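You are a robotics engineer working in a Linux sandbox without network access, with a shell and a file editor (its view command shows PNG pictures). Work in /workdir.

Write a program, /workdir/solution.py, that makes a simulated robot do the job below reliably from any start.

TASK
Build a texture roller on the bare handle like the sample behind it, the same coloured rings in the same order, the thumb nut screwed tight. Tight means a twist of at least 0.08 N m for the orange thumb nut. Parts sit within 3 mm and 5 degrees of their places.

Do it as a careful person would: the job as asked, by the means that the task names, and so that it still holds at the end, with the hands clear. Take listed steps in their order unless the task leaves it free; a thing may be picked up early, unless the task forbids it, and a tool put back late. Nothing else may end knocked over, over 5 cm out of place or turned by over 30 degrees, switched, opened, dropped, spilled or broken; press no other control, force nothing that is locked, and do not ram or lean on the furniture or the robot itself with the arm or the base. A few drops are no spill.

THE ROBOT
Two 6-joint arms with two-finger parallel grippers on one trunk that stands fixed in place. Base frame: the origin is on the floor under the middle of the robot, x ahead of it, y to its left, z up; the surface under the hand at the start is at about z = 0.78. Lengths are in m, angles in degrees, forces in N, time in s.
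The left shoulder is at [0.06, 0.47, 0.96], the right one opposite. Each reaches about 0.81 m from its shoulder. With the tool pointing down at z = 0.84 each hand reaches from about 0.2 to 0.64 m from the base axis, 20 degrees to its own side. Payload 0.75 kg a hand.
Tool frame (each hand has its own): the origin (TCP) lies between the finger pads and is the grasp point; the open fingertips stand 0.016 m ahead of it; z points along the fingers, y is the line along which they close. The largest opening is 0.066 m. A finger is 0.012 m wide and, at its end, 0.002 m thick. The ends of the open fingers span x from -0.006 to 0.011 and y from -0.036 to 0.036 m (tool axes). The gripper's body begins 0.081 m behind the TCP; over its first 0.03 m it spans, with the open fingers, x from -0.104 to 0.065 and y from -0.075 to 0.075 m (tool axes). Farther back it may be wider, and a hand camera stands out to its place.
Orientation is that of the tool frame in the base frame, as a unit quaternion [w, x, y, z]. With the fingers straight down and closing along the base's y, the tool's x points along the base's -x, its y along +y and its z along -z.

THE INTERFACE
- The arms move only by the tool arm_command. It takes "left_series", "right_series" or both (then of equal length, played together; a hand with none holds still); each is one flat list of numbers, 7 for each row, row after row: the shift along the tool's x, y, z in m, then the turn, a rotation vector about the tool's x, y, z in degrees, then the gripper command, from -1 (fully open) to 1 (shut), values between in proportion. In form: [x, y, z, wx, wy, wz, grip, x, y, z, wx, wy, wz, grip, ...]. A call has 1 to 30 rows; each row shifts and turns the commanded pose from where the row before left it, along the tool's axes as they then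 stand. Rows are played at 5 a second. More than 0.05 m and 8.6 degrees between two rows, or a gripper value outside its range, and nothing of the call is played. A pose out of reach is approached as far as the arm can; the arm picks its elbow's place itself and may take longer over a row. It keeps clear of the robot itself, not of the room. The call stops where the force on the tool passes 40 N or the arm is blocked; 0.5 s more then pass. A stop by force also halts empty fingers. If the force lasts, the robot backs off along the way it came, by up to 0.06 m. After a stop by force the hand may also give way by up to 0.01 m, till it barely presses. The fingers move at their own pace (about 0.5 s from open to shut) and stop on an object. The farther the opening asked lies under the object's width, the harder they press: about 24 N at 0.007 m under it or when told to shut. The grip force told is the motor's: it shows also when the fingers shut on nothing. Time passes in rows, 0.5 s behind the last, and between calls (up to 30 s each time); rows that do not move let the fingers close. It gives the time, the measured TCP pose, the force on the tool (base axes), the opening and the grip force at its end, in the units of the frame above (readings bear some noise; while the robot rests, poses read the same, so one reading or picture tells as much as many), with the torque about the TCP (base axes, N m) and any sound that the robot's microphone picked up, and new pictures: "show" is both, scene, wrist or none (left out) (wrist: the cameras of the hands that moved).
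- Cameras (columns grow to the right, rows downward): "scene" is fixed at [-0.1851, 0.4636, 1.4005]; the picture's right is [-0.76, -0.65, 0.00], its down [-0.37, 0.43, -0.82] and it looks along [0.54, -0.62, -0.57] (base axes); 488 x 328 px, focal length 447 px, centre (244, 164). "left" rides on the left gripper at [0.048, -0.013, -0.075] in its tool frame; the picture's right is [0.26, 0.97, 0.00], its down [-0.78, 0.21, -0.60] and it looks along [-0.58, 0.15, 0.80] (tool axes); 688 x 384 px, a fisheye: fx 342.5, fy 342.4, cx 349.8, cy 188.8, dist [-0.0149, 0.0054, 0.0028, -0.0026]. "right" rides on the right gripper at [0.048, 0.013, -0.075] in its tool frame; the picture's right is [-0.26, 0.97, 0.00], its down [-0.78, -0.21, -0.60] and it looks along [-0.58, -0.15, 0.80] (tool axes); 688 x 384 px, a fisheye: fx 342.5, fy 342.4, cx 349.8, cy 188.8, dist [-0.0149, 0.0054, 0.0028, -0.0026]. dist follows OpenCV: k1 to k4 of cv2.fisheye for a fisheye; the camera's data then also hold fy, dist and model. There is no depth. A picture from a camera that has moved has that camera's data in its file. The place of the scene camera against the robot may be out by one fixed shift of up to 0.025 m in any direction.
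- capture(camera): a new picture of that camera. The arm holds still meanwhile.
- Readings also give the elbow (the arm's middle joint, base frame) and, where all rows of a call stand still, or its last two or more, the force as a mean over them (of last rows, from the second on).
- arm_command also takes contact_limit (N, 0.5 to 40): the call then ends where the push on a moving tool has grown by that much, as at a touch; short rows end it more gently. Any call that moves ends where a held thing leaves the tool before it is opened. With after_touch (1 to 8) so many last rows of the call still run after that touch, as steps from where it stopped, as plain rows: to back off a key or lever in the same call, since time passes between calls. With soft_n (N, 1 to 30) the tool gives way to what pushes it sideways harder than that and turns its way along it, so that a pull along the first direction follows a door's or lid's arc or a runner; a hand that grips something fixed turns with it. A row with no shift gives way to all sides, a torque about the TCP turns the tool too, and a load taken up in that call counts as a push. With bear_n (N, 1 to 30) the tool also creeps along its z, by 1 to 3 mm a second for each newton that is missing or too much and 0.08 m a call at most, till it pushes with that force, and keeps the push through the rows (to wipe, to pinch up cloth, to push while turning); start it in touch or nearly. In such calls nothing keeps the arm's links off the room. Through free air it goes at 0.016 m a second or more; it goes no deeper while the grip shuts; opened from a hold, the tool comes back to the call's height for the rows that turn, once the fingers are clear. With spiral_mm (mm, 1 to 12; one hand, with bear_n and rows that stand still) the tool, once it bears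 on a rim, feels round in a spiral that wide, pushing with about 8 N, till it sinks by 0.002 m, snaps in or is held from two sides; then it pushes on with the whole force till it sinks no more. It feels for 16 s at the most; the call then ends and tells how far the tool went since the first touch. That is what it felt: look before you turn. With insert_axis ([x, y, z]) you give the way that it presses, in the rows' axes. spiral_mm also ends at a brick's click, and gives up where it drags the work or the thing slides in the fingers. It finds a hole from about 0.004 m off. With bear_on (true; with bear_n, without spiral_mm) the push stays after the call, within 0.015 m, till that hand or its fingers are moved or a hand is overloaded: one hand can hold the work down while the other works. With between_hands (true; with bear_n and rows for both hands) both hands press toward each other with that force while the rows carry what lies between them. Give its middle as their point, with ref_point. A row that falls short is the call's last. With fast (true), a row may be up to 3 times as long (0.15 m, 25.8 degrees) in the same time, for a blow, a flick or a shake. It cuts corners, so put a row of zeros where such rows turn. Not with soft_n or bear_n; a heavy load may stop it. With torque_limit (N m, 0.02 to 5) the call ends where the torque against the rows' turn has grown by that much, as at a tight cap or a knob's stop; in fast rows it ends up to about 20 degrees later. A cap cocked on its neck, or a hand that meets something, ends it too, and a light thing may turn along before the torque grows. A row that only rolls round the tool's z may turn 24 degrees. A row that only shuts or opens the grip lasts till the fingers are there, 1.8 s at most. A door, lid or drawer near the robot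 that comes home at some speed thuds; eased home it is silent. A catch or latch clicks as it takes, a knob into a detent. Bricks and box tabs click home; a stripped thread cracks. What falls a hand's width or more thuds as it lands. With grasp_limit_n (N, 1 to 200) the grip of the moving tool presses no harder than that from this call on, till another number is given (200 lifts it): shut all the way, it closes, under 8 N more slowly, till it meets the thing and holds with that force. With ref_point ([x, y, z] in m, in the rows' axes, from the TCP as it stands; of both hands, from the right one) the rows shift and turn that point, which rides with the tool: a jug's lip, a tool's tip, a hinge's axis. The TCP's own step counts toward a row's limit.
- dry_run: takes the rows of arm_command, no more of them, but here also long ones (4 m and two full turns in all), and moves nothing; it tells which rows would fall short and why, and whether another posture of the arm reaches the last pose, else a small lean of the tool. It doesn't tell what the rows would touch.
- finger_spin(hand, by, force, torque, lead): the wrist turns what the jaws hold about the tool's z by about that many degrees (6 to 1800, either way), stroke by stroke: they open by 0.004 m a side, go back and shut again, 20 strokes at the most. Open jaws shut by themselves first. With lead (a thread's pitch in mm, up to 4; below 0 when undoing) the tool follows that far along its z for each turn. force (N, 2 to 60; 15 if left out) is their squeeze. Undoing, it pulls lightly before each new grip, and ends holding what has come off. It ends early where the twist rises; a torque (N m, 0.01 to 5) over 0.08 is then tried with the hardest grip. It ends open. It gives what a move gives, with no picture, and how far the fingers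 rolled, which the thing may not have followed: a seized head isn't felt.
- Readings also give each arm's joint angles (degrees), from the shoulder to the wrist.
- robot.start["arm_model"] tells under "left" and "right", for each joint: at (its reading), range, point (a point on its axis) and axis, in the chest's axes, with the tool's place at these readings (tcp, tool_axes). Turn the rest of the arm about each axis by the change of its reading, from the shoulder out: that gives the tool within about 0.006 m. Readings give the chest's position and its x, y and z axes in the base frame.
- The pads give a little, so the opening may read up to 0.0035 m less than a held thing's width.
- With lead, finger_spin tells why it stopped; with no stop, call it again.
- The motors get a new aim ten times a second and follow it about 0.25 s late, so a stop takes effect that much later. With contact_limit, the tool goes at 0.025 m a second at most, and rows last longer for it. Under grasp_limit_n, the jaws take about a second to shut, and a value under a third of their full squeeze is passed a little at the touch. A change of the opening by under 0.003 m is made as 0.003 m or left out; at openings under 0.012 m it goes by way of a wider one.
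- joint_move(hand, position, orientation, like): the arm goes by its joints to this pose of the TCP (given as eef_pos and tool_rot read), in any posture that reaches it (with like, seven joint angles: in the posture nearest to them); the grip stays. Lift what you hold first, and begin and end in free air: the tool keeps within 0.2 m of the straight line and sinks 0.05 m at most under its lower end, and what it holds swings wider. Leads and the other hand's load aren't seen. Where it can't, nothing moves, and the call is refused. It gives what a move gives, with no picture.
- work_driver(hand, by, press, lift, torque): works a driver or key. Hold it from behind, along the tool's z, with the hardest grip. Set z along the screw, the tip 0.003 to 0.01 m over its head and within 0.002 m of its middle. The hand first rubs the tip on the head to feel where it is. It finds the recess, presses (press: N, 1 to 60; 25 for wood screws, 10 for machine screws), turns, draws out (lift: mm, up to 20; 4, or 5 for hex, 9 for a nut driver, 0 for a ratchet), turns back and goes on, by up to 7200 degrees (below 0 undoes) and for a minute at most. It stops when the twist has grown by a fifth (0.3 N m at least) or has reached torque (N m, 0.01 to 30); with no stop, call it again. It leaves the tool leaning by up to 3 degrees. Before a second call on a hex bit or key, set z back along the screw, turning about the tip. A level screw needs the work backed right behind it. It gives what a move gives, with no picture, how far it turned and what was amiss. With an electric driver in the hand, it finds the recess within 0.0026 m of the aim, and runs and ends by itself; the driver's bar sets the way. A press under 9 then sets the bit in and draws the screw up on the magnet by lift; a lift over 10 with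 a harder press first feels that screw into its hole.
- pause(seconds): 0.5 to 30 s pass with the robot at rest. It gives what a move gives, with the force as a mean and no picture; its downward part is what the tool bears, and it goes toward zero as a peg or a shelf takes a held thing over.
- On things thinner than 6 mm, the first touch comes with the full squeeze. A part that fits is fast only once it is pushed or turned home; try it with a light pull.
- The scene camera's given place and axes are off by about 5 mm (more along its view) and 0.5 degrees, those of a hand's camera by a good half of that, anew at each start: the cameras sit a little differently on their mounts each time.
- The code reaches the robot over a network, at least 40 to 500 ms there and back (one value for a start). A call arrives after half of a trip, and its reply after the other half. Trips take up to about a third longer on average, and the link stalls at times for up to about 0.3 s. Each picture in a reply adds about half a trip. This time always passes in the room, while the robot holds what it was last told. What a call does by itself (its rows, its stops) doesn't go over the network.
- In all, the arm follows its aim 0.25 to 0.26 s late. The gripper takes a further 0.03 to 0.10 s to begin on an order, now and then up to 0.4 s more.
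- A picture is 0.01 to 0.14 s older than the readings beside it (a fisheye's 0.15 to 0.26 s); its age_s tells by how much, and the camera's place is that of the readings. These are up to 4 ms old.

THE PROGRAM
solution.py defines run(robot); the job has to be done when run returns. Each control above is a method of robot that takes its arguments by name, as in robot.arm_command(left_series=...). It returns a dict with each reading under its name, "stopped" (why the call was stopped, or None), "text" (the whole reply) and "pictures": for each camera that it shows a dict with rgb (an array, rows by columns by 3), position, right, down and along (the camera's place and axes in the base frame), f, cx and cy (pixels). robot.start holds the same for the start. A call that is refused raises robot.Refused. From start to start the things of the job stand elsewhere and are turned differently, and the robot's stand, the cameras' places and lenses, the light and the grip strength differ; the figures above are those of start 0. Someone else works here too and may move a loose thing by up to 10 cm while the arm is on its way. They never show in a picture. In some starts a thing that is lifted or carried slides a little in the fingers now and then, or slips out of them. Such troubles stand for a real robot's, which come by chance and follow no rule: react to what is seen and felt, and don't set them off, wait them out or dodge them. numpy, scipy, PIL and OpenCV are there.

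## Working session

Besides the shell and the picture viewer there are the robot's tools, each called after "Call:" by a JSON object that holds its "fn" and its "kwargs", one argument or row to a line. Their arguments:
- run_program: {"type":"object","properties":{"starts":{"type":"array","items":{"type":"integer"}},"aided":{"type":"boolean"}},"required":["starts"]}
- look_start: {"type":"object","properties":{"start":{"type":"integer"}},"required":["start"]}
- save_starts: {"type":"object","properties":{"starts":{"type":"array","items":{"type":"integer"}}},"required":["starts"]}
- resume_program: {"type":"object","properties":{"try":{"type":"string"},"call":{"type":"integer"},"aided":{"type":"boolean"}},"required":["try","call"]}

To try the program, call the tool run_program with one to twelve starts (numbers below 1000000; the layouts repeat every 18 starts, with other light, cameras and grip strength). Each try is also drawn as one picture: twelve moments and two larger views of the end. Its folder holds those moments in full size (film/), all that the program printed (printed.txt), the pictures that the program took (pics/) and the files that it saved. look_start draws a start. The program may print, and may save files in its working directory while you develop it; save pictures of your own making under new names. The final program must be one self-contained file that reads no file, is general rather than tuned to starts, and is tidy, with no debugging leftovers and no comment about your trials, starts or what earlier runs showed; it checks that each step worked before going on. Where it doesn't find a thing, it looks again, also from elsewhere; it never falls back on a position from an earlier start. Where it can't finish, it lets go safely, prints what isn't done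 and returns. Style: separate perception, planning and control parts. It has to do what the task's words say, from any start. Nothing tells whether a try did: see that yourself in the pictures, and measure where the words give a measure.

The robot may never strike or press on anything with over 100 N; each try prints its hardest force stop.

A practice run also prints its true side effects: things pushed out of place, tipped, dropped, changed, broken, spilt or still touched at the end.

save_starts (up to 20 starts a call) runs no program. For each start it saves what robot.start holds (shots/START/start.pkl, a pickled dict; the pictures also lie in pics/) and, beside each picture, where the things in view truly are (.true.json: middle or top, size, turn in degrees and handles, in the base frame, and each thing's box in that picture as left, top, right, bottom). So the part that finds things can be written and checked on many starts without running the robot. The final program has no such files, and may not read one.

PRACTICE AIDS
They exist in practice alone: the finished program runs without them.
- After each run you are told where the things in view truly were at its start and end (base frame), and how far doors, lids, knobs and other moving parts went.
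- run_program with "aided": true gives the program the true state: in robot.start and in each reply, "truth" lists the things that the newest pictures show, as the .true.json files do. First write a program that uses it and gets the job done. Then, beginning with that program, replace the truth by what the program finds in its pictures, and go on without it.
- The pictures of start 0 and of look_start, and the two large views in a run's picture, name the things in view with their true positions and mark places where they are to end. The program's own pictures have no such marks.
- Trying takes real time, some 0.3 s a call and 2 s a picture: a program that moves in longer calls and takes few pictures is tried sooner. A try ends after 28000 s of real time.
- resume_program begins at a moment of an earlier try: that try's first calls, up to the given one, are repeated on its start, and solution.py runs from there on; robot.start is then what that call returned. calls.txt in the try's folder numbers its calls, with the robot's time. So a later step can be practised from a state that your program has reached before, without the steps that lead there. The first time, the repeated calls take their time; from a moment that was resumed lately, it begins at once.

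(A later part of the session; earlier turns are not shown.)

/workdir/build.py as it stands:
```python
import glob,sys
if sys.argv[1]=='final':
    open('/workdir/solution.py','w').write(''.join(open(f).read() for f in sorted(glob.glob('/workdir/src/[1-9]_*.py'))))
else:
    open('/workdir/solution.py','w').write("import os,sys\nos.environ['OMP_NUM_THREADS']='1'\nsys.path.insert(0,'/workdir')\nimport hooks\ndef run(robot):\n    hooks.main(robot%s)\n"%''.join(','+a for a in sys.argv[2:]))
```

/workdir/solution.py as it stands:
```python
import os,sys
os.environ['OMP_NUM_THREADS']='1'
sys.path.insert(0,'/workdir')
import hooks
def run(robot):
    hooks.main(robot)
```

Call:
{"fn": "run_program", "kwargs": {
  "starts": [38,40,41,50],
  "aided": true
}}

```text
start 38: the program ran to its end; ended at 739 s after 458 calls; force stops 0; side effects: none; picture: runs/020_start38/film.png
truly, at the start (base frame, m): square core middle [0.315, -0.041, 0.822], turned 31.0 degrees; blue texture ring middle [0.418, 0.203, 0.795], turned -90.0 degrees; yellow texture ring middle [0.496, 0.123, 0.795], turned -90.0 degrees; red texture ring middle [0.34, 0.203, 0.795], turned -90.0 degrees; green texture ring middle [0.34, 0.123, 0.795], turned -90.0 degrees; black texture ring middle [0.496, 0.203, 0.795], turned -90.0 degrees; white end disc middle [0.468, -0.257, 0.799], turned -90.0 degrees; steel washer middle [0.373, -0.193, 0.798], turned -90.0 degrees; orange thumb nut middle [0.393, -0.274, 0.796], turned -80.0 degrees; purple texture ring middle [0.418, 0.123, 0.795], turned -90.0 degrees; bare roller handle middle [0.368, -0.053, 0.84], turned -90.0 degrees; sample roller middle [0.496, -0.049, 0.842], turned -90.0 degrees; roller board middle [0.418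, -0.025, 0.79], turned -90.0 degrees; black marker middle [0.603, -0.298, 0.788], turned -137.0 degrees; ochre paint tube cap middle [0.663, -0.24, 0.799], turned 118.0 degrees; white paper scrap middle [0.654, -0.196, 0.78], its own corners [[0.62, -0.192, 0.78], [0.628, -0.256, 0.78], [0.683, -0.18, 0.78], [0.683, -0.153, 0.78]], 100% lying open
truly, at the end (base frame, m): blue texture ring middle [0.367, 0.015, 0.818], turned 116.0 degrees; yellow texture ring middle [0.367, 0.014, 0.83], turned -154.0 degrees; red texture ring middle [0.367, 0.015, 0.842], turned -64.0 degrees; green texture ring middle [0.367, 0.015, 0.854], turned -154.0 degrees; black texture ring middle [0.367, 0.015, 0.866], turned 116.0 degrees; white end disc middle [0.367, 0.015, 0.875], turned -60.0 degrees; orange thumb nut middle [0.367, 0.014, 0.888], turned -24.0 degrees; purple texture ring middle [0.417, 0.122, 0.795], turned -90.0 degrees; black marker middle [0.603, -0.298, 0.788], turned -137.0 degrees; bare roller handle middle [0.367, -0.053, 0.84], turned -90.0 degrees; roller board middle [0.417, -0.026, 0.79], turned -90.0 degrees
458 end cpu 86

start 40: the program ran to its end; ended at 959 s after 515 calls; force stops 0; side effects: none; picture: runs/020_start40/film.png
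truly, at the start (base frame, m): square core middle [0.419, -0.22, 0.813], turned -89.0 degrees; blue texture ring middle [0.518, 0.303, 0.795], turned -90.0 degrees; yellow texture ring middle [0.596, 0.223, 0.795], turned -90.0 degrees; red texture ring middle [0.44, 0.303, 0.795], turned -90.0 degrees; green texture ring middle [0.44, 0.223, 0.795], turned -90.0 degrees; black texture ring middle [0.596, 0.303, 0.795], turned -90.0 degrees; white end disc middle [0.568, -0.157, 0.799], turned -90.0 degrees; steel washer middle [0.473, -0.093, 0.798], turned -90.0 degrees; orange thumb nut middle [0.485, -0.268, 0.787], turned -38.0 degrees; bare roller handle middle [0.468, 0.047, 0.84], turned -90.0 degrees; purple texture ring middle [0.518, 0.223, 0.795], turned -90.0 degrees; roller board middle [0.518, 0.075, 0.79], turned -90.0 degrees; sample roller middle [0.596, 0.051, 0.842], turned -90.0 degrees; black marker middle [0.703, -0.198, 0.788], turned -137.0 degrees
truly, at the end (base frame, m): blue texture ring middle [0.467, 0.115, 0.818], turned -142.0 degrees; yellow texture ring middle [0.467, 0.115, 0.83], turned 38.0 degrees; red texture ring middle [0.467, 0.115, 0.842], turned -142.0 degrees; green texture ring middle [0.467, 0.115, 0.854], turned -142.0 degrees; black texture ring middle [0.467, 0.115, 0.866], turned -52.0 degrees; white end disc middle [0.467, 0.115, 0.875], turned -67.0 degrees; orange thumb nut middle [0.467, 0.114, 0.888], turned -148.0 degrees; purple texture ring middle [0.517, 0.222, 0.795], turned -90.0 degrees; bare roller handle middle [0.466, 0.047, 0.84], turned -91.0 degrees; roller board middle [0.516, 0.074, 0.79], turned -90.0 degrees
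515 end cpu 79

start 41: the program ran to its end; ended at 721 s after 460 calls; force stops 0; side effects: none; picture: runs/020_start41/film.png
truly, at the start (base frame, m): square core middle [0.555, -0.304, 0.813], turned -44.0 degrees; blue texture ring middle [0.518, 0.253, 0.795], turned -90.0 degrees; yellow texture ring middle [0.596, 0.173, 0.795], turned -90.0 degrees; red texture ring middle [0.44, 0.253, 0.795], turned -90.0 degrees; green texture ring middle [0.44, 0.173, 0.795], turned -90.0 degrees; black texture ring middle [0.596, 0.253, 0.795], turned -90.0 degrees; white end disc middle [0.568, -0.207, 0.799], turned -90.0 degrees; steel washer middle [0.473, -0.143, 0.798], turned -90.0 degrees; orange thumb nut middle [0.424, -0.33, 0.787], turned -137.0 degrees; bare roller handle middle [0.468, -0.003, 0.84], turned -90.0 degrees; roller board middle [0.518, 0.025, 0.79], turned -90.0 degrees; purple texture ring middle [0.518, 0.173, 0.795], turned -90.0 degrees; sample roller middle [0.596, 0.001, 0.842], turned -90.0 degrees
truly, at the end (base frame, m): blue texture ring middle [0.466, 0.064, 0.818], turned -137.0 degrees; yellow texture ring middle [0.466, 0.064, 0.83], turned -47.0 degrees; red texture ring middle [0.466, 0.064, 0.842], turned -47.0 degrees; green texture ring middle [0.466, 0.064, 0.854], turned -137.0 degrees; black texture ring middle [0.466, 0.064, 0.866], turned -137.0 degrees; white end disc middle [0.467, 0.065, 0.875], turned -92.0 degrees; orange thumb nut middle [0.467, 0.065, 0.888], turned 118.0 degrees; purple texture ring middle [0.517, 0.172, 0.795], turned -90.0 degrees
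460 end cpu 75

start 50: the program ran to its end; ended at 788 s after 490 calls; force stops 0; side effects: none; picture: runs/020_start50/film.png
truly, at the start (base frame, m): square core middle [0.524, 0.003, 0.822], turned -127.0 degrees; blue texture ring middle [0.518, 0.253, 0.795], turned -90.0 degrees; yellow texture ring middle [0.596, 0.173, 0.795], turned -90.0 degrees; red texture ring middle [0.44, 0.253, 0.795], turned -90.0 degrees; green texture ring middle [0.44, 0.173, 0.795], turned -90.0 degrees; black texture ring middle [0.596, 0.253, 0.795], turned -90.0 degrees; white end disc middle [0.568, -0.207, 0.799], turned -90.0 degrees; steel washer middle [0.473, -0.143, 0.798], turned -90.0 degrees; orange thumb nut middle [0.484, -0.244, 0.796], turned -126.0 degrees; bare roller handle middle [0.468, -0.003, 0.84], turned -90.0 degrees; purple texture ring middle [0.518, 0.173, 0.795], turned -90.0 degrees; roller board middle [0.518, 0.025, 0.79], turned -90.0 degrees; sample roller middle [0.596, 0.001, 0.842], turned -90.0 degrees
truly, at the end (base frame, m): blue texture ring middle [0.466, 0.063, 0.818], turned -136.0 degrees; yellow texture ring middle [0.466, 0.063, 0.83], turned -136.0 degrees; red texture ring middle [0.466, 0.063, 0.842], turned -136.0 degrees; green texture ring middle [0.466, 0.063, 0.854], turned -136.0 degrees; black texture ring middle [0.466, 0.063, 0.866], turned -136.0 degrees; white end disc middle [0.465, 0.062, 0.875], turned -94.0 degrees; orange thumb nut middle [0.465, 0.063, 0.888], turned 156.0 degrees; purple texture ring middle [0.516, 0.17, 0.795], turned -91.0 degrees
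490 end cpu 83
```

```bash
cd /workdir; for r in runs/020*; do echo $r; grep -E 'PRINT|STOP|TEXT|MOUNTED|turned to' $r/log.txt | sed -E 's/ +/ /g' | cut -c1-170 | grep -v 'turned to.*twist \(-\|0.0\)' ; done; python build.py final; python -m pyflakes solution.py 2>&1 | head
```

```text
runs/020_start38
 64 125 MOUNTED core[handle] [-50.1 40.2] z19.1 yaw29 tilt0.1 axle[-0.5 -0.3] TRUE [-50. 40.] z[18. 83.] yaw29.0 tilt0 cpu 33
 105 179 MOUNTED blue[handle] [-49.5 41.1] z23.7 yaw29 tilt0.7 axle[0.1 0.5] TRUE [-50. 41.] z[23. 35.] yaw119.0 tilt0 cpu 40
 150 239 MOUNTED yellow[handle] [-49.7 40.3] z35.4 yaw28 tilt0.4 axle[-0.1 -0.2] TRUE [-50. 40.] z[35. 47.] yaw-152.0 tilt0 cpu 48
 190 293 MOUNTED red[handle] [-50. 40.7] z47.2 yaw15 tilt0.3 axle[-0.3 0.1] TRUE [-50. 40.] z[47. 59.] yaw-62.0 tilt0 cpu 55
 228 345 MOUNTED green[handle] [-50. 40.5] z58.9 yaw37 tilt0.2 axle[ 0. -0.2] TRUE [-50. 40.] z[59. 71.] yaw-153.0 tilt0 cpu 62
 269 403 MOUNTED black[handle] [-50.1 41. ] z72.0 yaw26 tilt0.7 axle[0.1 0.5] TRUE [-51. 41.] z[71. 83.] yaw116.0 tilt0 cpu 67
 300 451 MOUNTED disc[handle] [-50. 40.6] z83.1 yaw0 tilt0.3 axle[0.5 0. ] TRUE [-50. 40.] z[83. 88.] yaw-59.0 tilt0 cpu 72
 340 501 MOUNTED washer[handle] [-50.6 40.7] z88.3 yaw0 tilt0.9 axle[-0.2 0.1] TRUE [-50. 41.] z[88. 91.] yaw-76.0 tilt0 cpu 76
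 371 541 MOUNTED nut[handle] [-51.4 40. ] z98.2 yaw0 tilt0.3 axle[-0.4 -0.3] TRUE [-51. 40.] z[ 98. 112.] yaw-24.0 tilt0 cpu 79
 441 713 STOP stopped in row 6 (left hand): the torque grew by the amount asked; the commanded pose is now the measured one
 449 722 turned to -148 twist 0.15 w 24.3
 450 724 turned to -145 twist 0.15 w 24.3
 451 725 turned to -142 twist 0.22 w 24.3
 452 726 turned to -139 twist 0.15 w 24.3
 453 727 turned to -137 twist 0.38 w 24.3
 458 739 PRINT end cpu 86
runs/020_start40
 61 115 MOUNTED core[handle] [-49.8 40.1] z19.4 yaw-46 tilt0.1 axle[-0.1 -0.1] TRUE [-50. 40.] z[18. 83.] yaw-45.0 tilt0 cpu 14
 107 182 MOUNTED blue[handle] [-50.3 40.4] z23.4 yaw-46 tilt1.4 axle[-0.1 -0.4] TRUE [-50. 40.] z[23. 35.] yaw-136.0 tilt0 cpu 21
 150 257 MOUNTED yellow[handle] [-50.4 40.2] z34.9 yaw30 tilt0.9 axle[-0.5 -0.1] TRUE [-51. 40.] z[35. 47.] yaw43.0 tilt0 cpu 29
 187 319 MOUNTED red[handle] [-50.5 40.7] z46.9 yaw-22 tilt0.6 axle[-0.3 0.3] TRUE [-51. 41.] z[47. 59.] yaw-138.0 tilt0 cpu 36
 226 378 MOUNTED green[handle] [-50.4 40.2] z58.6 yaw23 tilt0.3 axle[-0.2 -0.1] TRUE [-51. 40.] z[59. 71.] yaw-139.0 tilt0 cpu 43
 261 433 MOUNTED black[handle] [-51.1 40.5] z70.9 yaw39 tilt0.8 axle[-0.9 0.2] TRUE [-51. 40.] z[71. 83.] yaw-51.0 tilt0 cpu 48
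 307 522 MOUNTED disc[handle] [-50.3 40.6] z83.5 yaw0 tilt1.2 axle[0. 0.3] TRUE [-50. 41.] z[83. 88.] yaw-68.0 tilt0 cpu 56
 360 627 MOUNTED washer[handle] [-50.4 40.6] z88.3 yaw0 tilt1.4 axle[-0.2 0.3] TRUE [-50. 40.] z[88. 91.] yaw75.0 tilt0 cpu 64
 415 730 MOUNTED nut[handle] [-50.4 40.2] z97.7 yaw0 tilt0.2 axle[-0.3 0.4] TRUE [-50. 40.] z[ 98. 112.] yaw-148.0 tilt0 cpu 73
 490 919 STOP stopped in row 5 (left hand): the torque grew by the amount asked; the commanded pose is now the measured one
 500 933 turned to -147 twist 0.11 w 24.9
 501 934 turned to -145 twist 0.13 w 24.9
 502 936 turned to -141 twist 0.17 w 24.9
 503 937 turned to -139 twist 0.20 w 24.9
 504 939 turned to -136 twist 0.19 w 24.9
 505 940 turned to -133 twist 0.21 w 24.9
 506 942 turned to -130 twist 0.18 w 24.6
 507 943 turned to -126 twist 0.10 w 24.4
 508 945 turned to -123 twist 0.13 w 24.4
 509 946 turned to -121 twist 0.22 w 24.1
 510 948 turned to -119 twist 0.30 w 24.4
 515 959 PRINT end cpu 79
runs/020_start41
 81 119 MOUNTED core[handle] [-49.9 39.9] z18.7 yaw-46 tilt0.2 axle[-0.3 -0.8] TRUE [-50. 40.] z[18. 83.] yaw-45.0 tilt0 cpu 14
 112 159 MOUNTED blue[handle] [-50.3 39.9] z23.6 yaw-46 tilt0.2 axle[-0.3 -0.5] TRUE [-50. 40.] z[23. 35.] yaw-136.0 tilt0 cpu 21
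 152 212 MOUNTED yellow[handle] [-50.1 39.7] z34.9 yaw-46 tilt0.1 axle[-0.1 -0.7] TRUE [-50. 39.] z[35. 47.] yaw-46.0 tilt0 cpu 29
 187 260 MOUNTED red[handle] [-50.2 40.5] z47.2 yaw-46 tilt0.0 axle[-0.2 0.1] TRUE [-50. 40.] z[47. 59.] yaw-46.0 tilt0 cpu 37
 218 302 MOUNTED green[handle] [-50.2 40.5] z59.0 yaw-46 tilt0.2 axle[-0.1 0. ] TRUE [-50. 40.] z[59. 71.] yaw-136.0 tilt0 cpu 44
 263 358 MOUNTED black[handle] [-50.4 40.1] z71.5 yaw-46 tilt0.1 axle[-0.4 -0.3] TRUE [-50. 40.] z[71. 83.] yaw-136.0 tilt0 cpu 50
 294 404 MOUNTED disc[handle] [-49.9 40.4] z83.5 yaw-0 tilt0.5 axle[0.3 0.2] TRUE [-50. 40.] z[83. 88.] yaw-90.0 tilt0 cpu 55
 346 483 MOUNTED washer[handle] [-50.2 40.2] z88.6 yaw0 tilt1.1 axle[ 0. -0.1] TRUE [-49. 41.] z[88. 91.] yaw166.0 tilt0 cpu 63
 383 539 MOUNTED nut[handle] [-50.7 39.6] z97.8 yaw-1 tilt0.1 axle[ 0.1 -0.2] TRUE [-50. 40.] z[ 98. 112.] yaw118.0 tilt0 cpu 69
 444 697 STOP stopped in row 6 (left hand): the torque grew by the amount asked; the commanded pose is now the measured one
 451 705 turned to -148 twist 0.13 w 24.8
 452 706 turned to -145 twist 0.17 w 24.8
 453 708 turned to -142 twist 0.15 w 24.8
 454 709 turned to -140 twist 0.20 w 24.8
 455 710 turned to -137 twist 0.28 w 24.8
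 460 721 PRINT end cpu 75
runs/020_start50
 55 97 MOUNTED core[handle] [-50. 40.7] z19.2 yaw-44 tilt0.2 axle[-0.1 0.3] TRUE [-50. 40.] z[18. 83.] yaw-133.0 tilt0 cpu 16
 89 144 MOUNTED blue[handle] [-49.9 40.3] z23.5 yaw-44 tilt0.4 axle[ 0.1 -0.1] TRUE [-50. 40.] z[23. 35.] yaw-134.0 tilt0 cpu 24
 132 201 MOUNTED yellow[handle] [-49.7 40.1] z35.0 yaw-44 tilt0.4 axle[ 0.2 -0.2] TRUE [-50. 40.] z[35. 47.] yaw-134.0 tilt0 cpu 32
 172 255 MOUNTED red[handle] [-49.9 41. ] z46.9 yaw-44 tilt0.1 axle[0.1 0.5] TRUE [-50. 41.] z[47. 59.] yaw-134.0 tilt0 cpu 39
 207 304 MOUNTED green[handle] [-49.8 40.5] z59.0 yaw-44 tilt0.1 axle[ 0.2 -0.1] TRUE [-50. 40.] z[59. 71.] yaw-134.0 tilt0 cpu 47
 254 366 MOUNTED black[handle] [-50.2 40.6] z71.4 yaw-45 tilt0.5 axle[-0.3 0.1] TRUE [-50. 40.] z[71. 83.] yaw-135.0 tilt0 cpu 54
 286 416 MOUNTED disc[handle] [-49.9 40.7] z83.7 yaw1 tilt1.3 axle[0.3 0.1] TRUE [-49. 41.] z[83. 88.] yaw-103.0 tilt0 cpu 59
 336 495 MOUNTED washer[handle] [-49.9 40.4] z88.7 yaw0 tilt1.7 axle[-0. -0.1] TRUE [-49. 40.] z[88. 91.] yaw-166.0 tilt0 cpu 67
 384 577 MOUNTED nut[handle] [-50. 40.6] z98.0 yaw1 tilt0.0 axle[-0.3 0.1] TRUE [-49. 41.] z[ 98. 112.] yaw156.0 tilt0 cpu 76
 473 761 STOP stopped in row 6 (left hand): the torque grew by the amount asked; the commanded pose is now the measured one
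 481 771 turned to -148 twist 0.19 w 24.8
 482 772 turned to -145 twist 0.21 w 24.8
 483 774 turned to -142 twist 0.17 w 24.8
 485 776 turned to -136 twist 0.34 w 24.8
 490 788 PRINT end cpu 83
python3.13: No module named pyflakes
```

View /workdir/runs/020_start40/film.png

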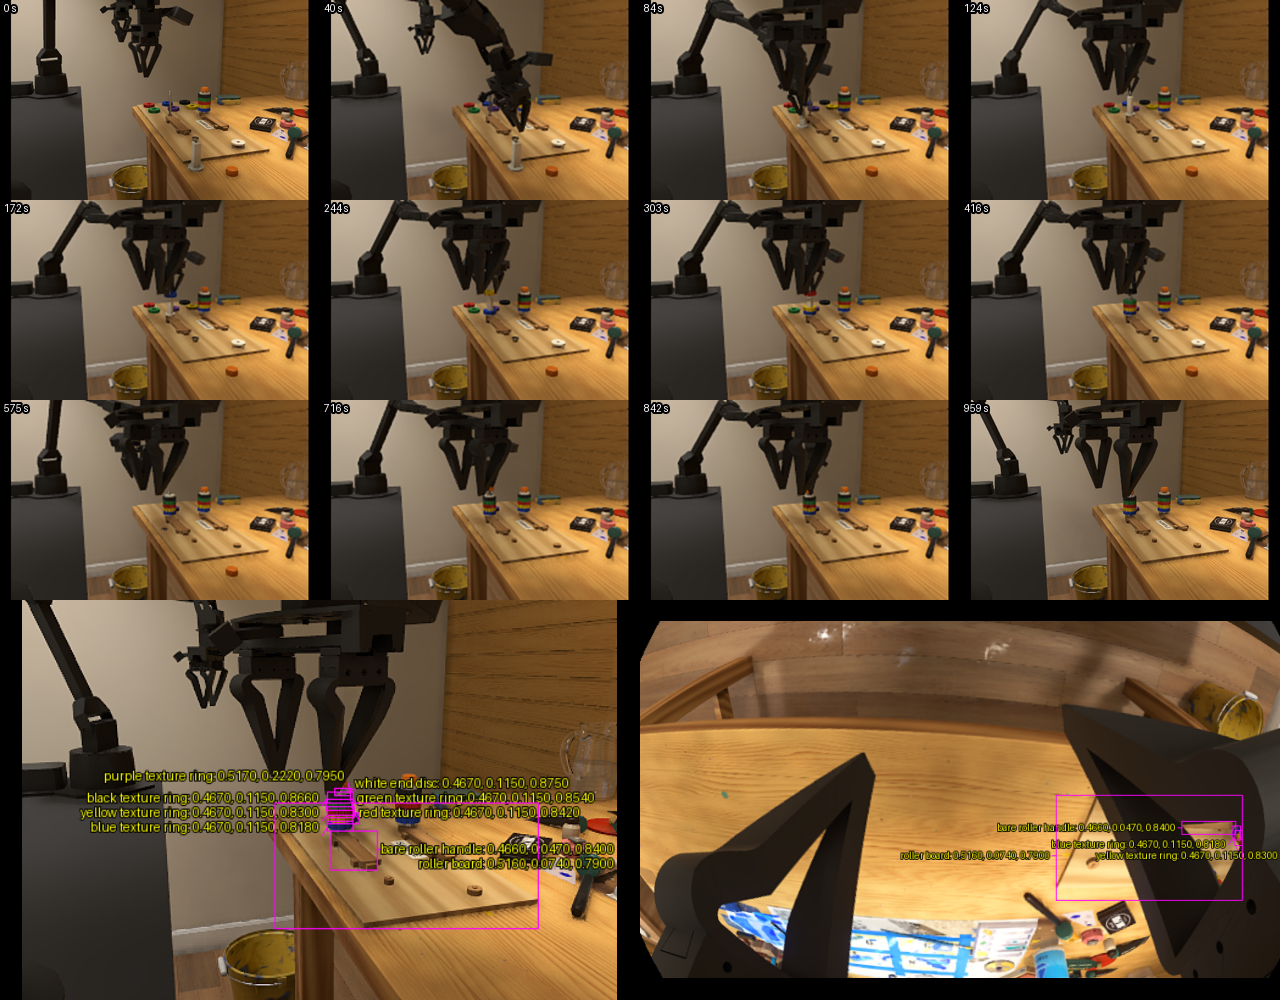

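Call:
{"fn": "run_program", "kwargs": {
  "starts": [42,43,44,45,46,49]
}}

```text
start 42: the program ran to its end; ended at 675 s after 418 calls; force stops 0; side effects: none; picture: runs/021_start42/film.png
truly, at the start (base frame, m): square core middle [0.342, -0.246, 0.822], turned -39.0 degrees; blue texture ring middle [0.368, 0.203, 0.795], turned -90.0 degrees; yellow texture ring middle [0.446, 0.123, 0.795], turned -90.0 degrees; red texture ring middle [0.29, 0.203, 0.795], turned -90.0 degrees; green texture ring middle [0.29, 0.123, 0.795], turned -90.0 degrees; black texture ring middle [0.446, 0.203, 0.795], turned -90.0 degrees; white end disc middle [0.418, -0.257, 0.799], turned -90.0 degrees; steel washer middle [0.323, -0.193, 0.798], turned -90.0 degrees; orange thumb nut middle [0.375, -0.324, 0.787], turned -23.0 degrees; sample roller middle [0.446, -0.049, 0.842], turned -90.0 degrees; purple texture ring middle [0.368, 0.123, 0.795], turned -90.0 degrees; bare roller handle middle [0.318, -0.053, 0.84], turned -90.0 degrees; roller board middle [0.368, -0.025, 0.79], turned -90.0 degrees; black marker middle [0.553, -0.298, 0.788], turned -137.0 degrees; black ink pad lid middle [0.593, -0.124, 0.794], turned -138.0 degrees; black ink pad middle [0.593, -0.124, 0.787], turned -138.0 degrees
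truly, at the end (base frame, m): blue texture ring middle [0.318, 0.015, 0.818], turned 178.0 degrees; yellow texture ring middle [0.318, 0.015, 0.83], turned 177.0 degrees; red texture ring middle [0.318, 0.015, 0.842], turned -93.0 degrees; green texture ring middle [0.318, 0.015, 0.854], turned 177.0 degrees; black texture ring middle [0.318, 0.015, 0.866], turned 177.0 degrees; white end disc middle [0.317, 0.015, 0.875], turned -77.0 degrees; orange thumb nut middle [0.317, 0.015, 0.888], turned -37.0 degrees; purple texture ring middle [0.367, 0.122, 0.795], turned -90.0 degrees; black marker middle [0.553, -0.298, 0.788], turned -137.0 degrees; bare roller handle middle [0.317, -0.052, 0.84], turned -91.0 degrees; ochre paint tube cap middle [0.613, -0.24, 0.799], turned 118.0 degrees; roller board middle [0.367, -0.025, 0.79], turned -90.0 degrees; white paper scrap middle [0.604, -0.196, 0.78], its own corners [[0.57, -0.191, 0.78], [0.578, -0.256, 0.78], [0.633, -0.18, 0.78], [0.633, -0.153, 0.78]], 100% lying open; sample roller middle [0.445, -0.05, 0.842], turned -90.0 degrees

start 43: the program ran to its end; ended at 670 s after 419 calls; force stops 0; side effects: none; picture: runs/021_start43/film.png
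truly, at the start (base frame, m): square core middle [0.363, -0.2, 0.822], turned 52.0 degrees; blue texture ring middle [0.468, 0.253, 0.795], turned -90.0 degrees; yellow texture ring middle [0.546, 0.173, 0.795], turned -90.0 degrees; red texture ring middle [0.39, 0.253, 0.795], turned -90.0 degrees; green texture ring middle [0.39, 0.173, 0.795], turned -90.0 degrees; black texture ring middle [0.546, 0.253, 0.795], turned -90.0 degrees; white end disc middle [0.518, -0.207, 0.799], turned -90.0 degrees; steel washer middle [0.423, -0.143, 0.798], turned -90.0 degrees; orange thumb nut middle [0.546, -0.275, 0.787], turned 27.0 degrees; purple texture ring middle [0.468, 0.173, 0.795], turned -90.0 degrees; bare roller handle middle [0.418, -0.003, 0.84], turned -90.0 degrees; roller board middle [0.468, 0.025, 0.79], turned -90.0 degrees; sample roller middle [0.546, 0.001, 0.842], turned -90.0 degrees; black marker middle [0.653, -0.248, 0.788], turned -137.0 degrees
truly, at the end (base frame, m): blue texture ring middle [0.416, 0.064, 0.818], turned -141.0 degrees; yellow texture ring middle [0.416, 0.064, 0.83], turned -141.0 degrees; red texture ring middle [0.416, 0.064, 0.842], turned -141.0 degrees; green texture ring middle [0.416, 0.064, 0.854], turned -141.0 degrees; black texture ring middle [0.416, 0.064, 0.866], turned -141.0 degrees; white end disc middle [0.417, 0.064, 0.875], turned -150.0 degrees; orange thumb nut middle [0.416, 0.064, 0.888], turned -32.0 degrees; purple texture ring middle [0.467, 0.172, 0.795], turned -90.0 degrees
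Trying again, as the washer has not gone over the axle.

start 44: the program ran to its end; ended at 858 s after 422 calls; force stops 0; side effects: none; picture: runs/021_start44/film.png
truly, at the start (base frame, m): square core middle [0.267, 0.035, 0.822], turned -105.0 degrees; blue texture ring middle [0.368, 0.303, 0.795], turned -90.0 degrees; yellow texture ring middle [0.446, 0.223, 0.795], turned -90.0 degrees; red texture ring middle [0.29, 0.303, 0.795], turned -90.0 degrees; green texture ring middle [0.29, 0.223, 0.795], turned -90.0 degrees; black texture ring middle [0.446, 0.303, 0.795], turned -90.0 degrees; white end disc middle [0.418, -0.157, 0.799], turned -90.0 degrees; steel washer middle [0.323, -0.093, 0.798], turned -90.0 degrees; orange thumb nut middle [0.341, -0.175, 0.796], turned 47.0 degrees; sample roller middle [0.446, 0.051, 0.842], turned -90.0 degrees; purple texture ring middle [0.368, 0.223, 0.795], turned -90.0 degrees; bare roller handle middle [0.318, 0.047, 0.84], turned -90.0 degrees; roller board middle [0.368, 0.075, 0.79], turned -90.0 degrees; black marker middle [0.553, -0.198, 0.788], turned -137.0 degrees; black ink pad lid middle [0.593, -0.024, 0.794], turned -138.0 degrees; black ink pad middle [0.593, -0.024, 0.787], turned -138.0 degrees
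truly, at the end (base frame, m): blue texture ring middle [0.316, 0.119, 0.818], turned -151.0 degrees; yellow texture ring middle [0.316, 0.118, 0.83], turned -151.0 degrees; red texture ring middle [0.316, 0.118, 0.842], turned -151.0 degrees; green texture ring middle [0.316, 0.118, 0.854], turned -151.0 degrees; black texture ring middle [0.316, 0.118, 0.866], turned -151.0 degrees; white end disc middle [0.316, 0.118, 0.875], turned -16.0 degrees; orange thumb nut middle [0.316, 0.118, 0.888], turned 138.0 degrees; purple texture ring middle [0.367, 0.225, 0.795], turned -91.0 degrees; sample roller middle [0.444, 0.053, 0.842], turned -91.0 degrees; roller board middle [0.366, 0.077, 0.79], turned -91.0 degrees; bare roller handle middle [0.315, 0.05, 0.84], turned -91.0 degrees; black marker middle [0.553, -0.198, 0.788], turned -137.0 degrees; sponge middle [0.64, 0.285, 0.796]

start 45: the program ran to its end; ended at 874 s after 446 calls; force stops 0; side effects: none; picture: runs/021_start45/film.png
truly, at the start (base frame, m): square core middle [0.288, -0.23, 0.822], turned 126.0 degrees; blue texture ring middle [0.368, 0.253, 0.795], turned -90.0 degrees; yellow texture ring middle [0.446, 0.173, 0.795], turned -90.0 degrees; red texture ring middle [0.29, 0.253, 0.795], turned -90.0 degrees; green texture ring middle [0.29, 0.173, 0.795], turned -90.0 degrees; black texture ring middle [0.446, 0.253, 0.795], turned -90.0 degrees; white end disc middle [0.418, -0.207, 0.799], turned -90.0 degrees; steel washer middle [0.323, -0.143, 0.798], turned -90.0 degrees; orange thumb nut middle [0.42, -0.305, 0.787], turned 102.0 degrees; sample roller middle [0.446, 0.001, 0.842], turned -90.0 degrees; bare roller handle middle [0.318, -0.003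, 0.84], turned -90.0 degrees; roller board middle [0.368, 0.025, 0.79], turned -90.0 degrees; purple texture ring middle [0.368, 0.173, 0.795], turned -90.0 degrees; black marker middle [0.553, -0.248, 0.788], turned -137.0 degrees; black ink pad lid middle [0.593, -0.074, 0.794], turned -138.0 degrees; black ink pad middle [0.593, -0.074, 0.787], turned -138.0 degrees
truly, at the end (base frame, m): blue texture ring middle [0.317, 0.062, 0.818], turned -148.0 degrees; yellow texture ring middle [0.317, 0.062, 0.83], turned -148.0 degrees; red texture ring middle [0.317, 0.062, 0.842], turned -58.0 degrees; green texture ring middle [0.317, 0.062, 0.854], turned -148.0 degrees; black texture ring middle [0.317, 0.062, 0.866], turned -148.0 degrees; white end disc middle [0.316, 0.062, 0.875], turned -77.0 degrees; orange thumb nut middle [0.316, 0.062, 0.888], turned -50.0 degrees; purple texture ring middle [0.366, 0.17, 0.795], turned -90.0 degrees; black marker middle [0.553, -0.248, 0.788], turned -137.0 degrees; sample roller middle [0.444, -0.002, 0.842], turned -90.0 degrees; ochre paint tube cap middle [0.613, -0.19, 0.799], turned 118.0 degrees; roller board middle [0.366, 0.021, 0.79], turned -90.0 degrees; bare roller handle middle [0.316, -0.006, 0.84], turned -90.0 degrees; sponge middle [0.64, 0.235, 0.796]
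Trying again, as the black is no longer where it was.
Trying again, as the right hand is held up.

start 46: the program ran to its end; ended at 675 s after 378 calls; force stops 0; side effects: none; picture: runs/021_start46/film.png
truly, at the start (base frame, m): square core middle [0.386, -0.005, 0.822], turned -65.0 degrees; blue texture ring middle [0.368, 0.203, 0.795], turned -90.0 degrees; yellow texture ring middle [0.446, 0.123, 0.795], turned -90.0 degrees; red texture ring middle [0.29, 0.203, 0.795], turned -90.0 degrees; green texture ring middle [0.29, 0.123, 0.795], turned -90.0 degrees; black texture ring middle [0.446, 0.203, 0.795], turned -90.0 degrees; white end disc middle [0.418, -0.257, 0.799], turned -90.0 degrees; steel washer middle [0.323, -0.193, 0.798], turned -90.0 degrees; orange thumb nut middle [0.341, -0.338, 0.787], turned -159.0 degrees; purple texture ring middle [0.368, 0.123, 0.795], turned -90.0 degrees; sample roller middle [0.446, -0.049, 0.842], turned -90.0 degrees; bare roller handle middle [0.318, -0.053, 0.84], turned -90.0 degrees; roller board middle [0.368, -0.025, 0.79], turned -90.0 degrees; sponge middle [0.64, 0.185, 0.796]; black marker middle [0.553, -0.298, 0.788], turned -137.0 degrees; black ink pad lid middle [0.593, -0.124, 0.794], turned -138.0 degrees
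truly, at the end (base frame, m): blue texture ring middle [0.319, 0.014, 0.818], turned -150.0 degrees; yellow texture ring middle [0.319, 0.014, 0.83], turned -150.0 degrees; red texture ring middle [0.319, 0.014, 0.842], turned -60.0 degrees; green texture ring middle [0.319, 0.014, 0.854], turned -150.0 degrees; black texture ring middle [0.319, 0.014, 0.866], turned -150.0 degrees; white end disc middle [0.319, 0.014, 0.875], turned -120.0 degrees; orange thumb nut middle [0.318, 0.014, 0.888], turned -69.0 degrees; purple texture ring middle [0.368, 0.123, 0.795], turned -90.0 degrees; black marker middle [0.553, -0.298, 0.788], turned -137.0 degrees; bare roller handle middle [0.318, -0.053, 0.84], turned -90.0 degrees; ochre paint tube cap middle [0.613, -0.24, 0.799], turned 118.0 degrees; white paper scrap middle [0.604, -0.196, 0.78], its own corners [[0.57, -0.192, 0.78], [0.578, -0.256, 0.78], [0.633, -0.18, 0.78], [0.633, -0.153, 0.78]], 100% lying open; roller board middle [0.368, -0.026, 0.79], turned -90.0 degrees; sample roller middle [0.446, -0.049, 0.842], turned -90.0 degrees; paint palette middle [0.675, -0.354, 0.788], turned -89.0 degrees

start 49: the program ran to its end; ended at 859 s after 526 calls; force stops 0; side effects: none; picture: runs/021_start49/film.png
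truly, at the start (base frame, m): square core middle [0.353, -0.067, 0.822], turned 92.0 degrees; blue texture ring middle [0.468, 0.303, 0.795], turned -90.0 degrees; yellow texture ring middle [0.546, 0.223, 0.795], turned -90.0 degrees; red texture ring middle [0.39, 0.303, 0.795], turned -90.0 degrees; green texture ring middle [0.39, 0.223, 0.795], turned -90.0 degrees; black texture ring middle [0.546, 0.303, 0.795], turned -90.0 degrees; white end disc middle [0.518, -0.157, 0.799], turned -90.0 degrees; steel washer middle [0.423, -0.093, 0.798], turned -90.0 degrees; orange thumb nut middle [0.527, -0.227, 0.787], turned 23.0 degrees; bare roller handle middle [0.418, 0.047, 0.84], turned -90.0 degrees; roller board middle [0.468, 0.075, 0.79], turned -90.0 degrees; purple texture ring middle [0.468, 0.223, 0.795], turned -90.0 degrees; sample roller middle [0.546, 0.051, 0.842], turned -90.0 degrees; black ink pad lid middle [0.693, -0.024, 0.794], turned -138.0 degrees; black ink pad middle [0.693, -0.024, 0.787], turned -138.0 degrees
truly, at the end (base frame, m): blue texture ring middle [0.417, 0.115, 0.818], turned -136.0 degrees; yellow texture ring middle [0.417, 0.115, 0.83], turned -136.0 degrees; red texture ring middle [0.417, 0.115, 0.842], turned -136.0 degrees; green texture ring middle [0.417, 0.115, 0.854], turned -136.0 degrees; black texture ring middle [0.417, 0.115, 0.866], turned -136.0 degrees; white end disc middle [0.418, 0.115, 0.875], turned -91.0 degrees; orange thumb nut middle [0.418, 0.115, 0.888], turned -7.0 degrees; purple texture ring middle [0.468, 0.223, 0.795], turned -90.0 degrees; bare roller handle middle [0.417, 0.047, 0.84], turned -91.0 degrees; roller board middle [0.467, 0.075, 0.79], turned -90.0 degrees; sample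 roller middle [0.545, 0.051, 0.842], turned -90.0 degrees
```

```bash
cd /workdir && cp solution.py final_v1.py && python build.py dev && grep -E 'turned to|rolled to' runs/020_start40/log.txt | sed -E 's/ +/ /g' | tail -32
```

```text
 426 757 rolled to 149 twist 0.04
 428 763 rolled to -149 twist -0.04
 433 780 rolled to 151 twist -0.01
 435 786 rolled to -149 twist -0.01
 438 796 rolled to 150 twist 0.03
 440 802 rolled to -149 twist 0.03
 446 821 rolled to 150 twist 0.01
 448 827 rolled to -150 twist -0.01
 451 842 rolled to 149 twist 0.02
 453 848 rolled to -149 twist 0.00
 458 865 rolled to 150 twist 0.02
 460 871 rolled to -150 twist 0.02
 467 885 rolled to 150 twist 0.01
 469 891 rolled to -150 twist -0.01
 490 919 rolled to -105 twist -0.10
 492 922 rolled to -150 twist 0.00
 500 933 turned to -147 twist 0.11 w 24.9
 501 934 turned to -145 twist 0.13 w 24.9
 502 936 turned to -141 twist 0.17 w 24.9
 503 937 turned to -139 twist 0.20 w 24.9
 504 939 turned to -136 twist 0.19 w 24.9
 505 940 turned to -133 twist 0.21 w 24.9
 506 942 turned to -130 twist 0.18 w 24.6
 507 943 turned to -126 twist 0.10 w 24.4
 508 945 turned to -123 twist 0.13 w 24.4
 509 946 turned to -121 twist 0.22 w 24.1
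 510 948 turned to -119 twist 0.30 w 24.4
```

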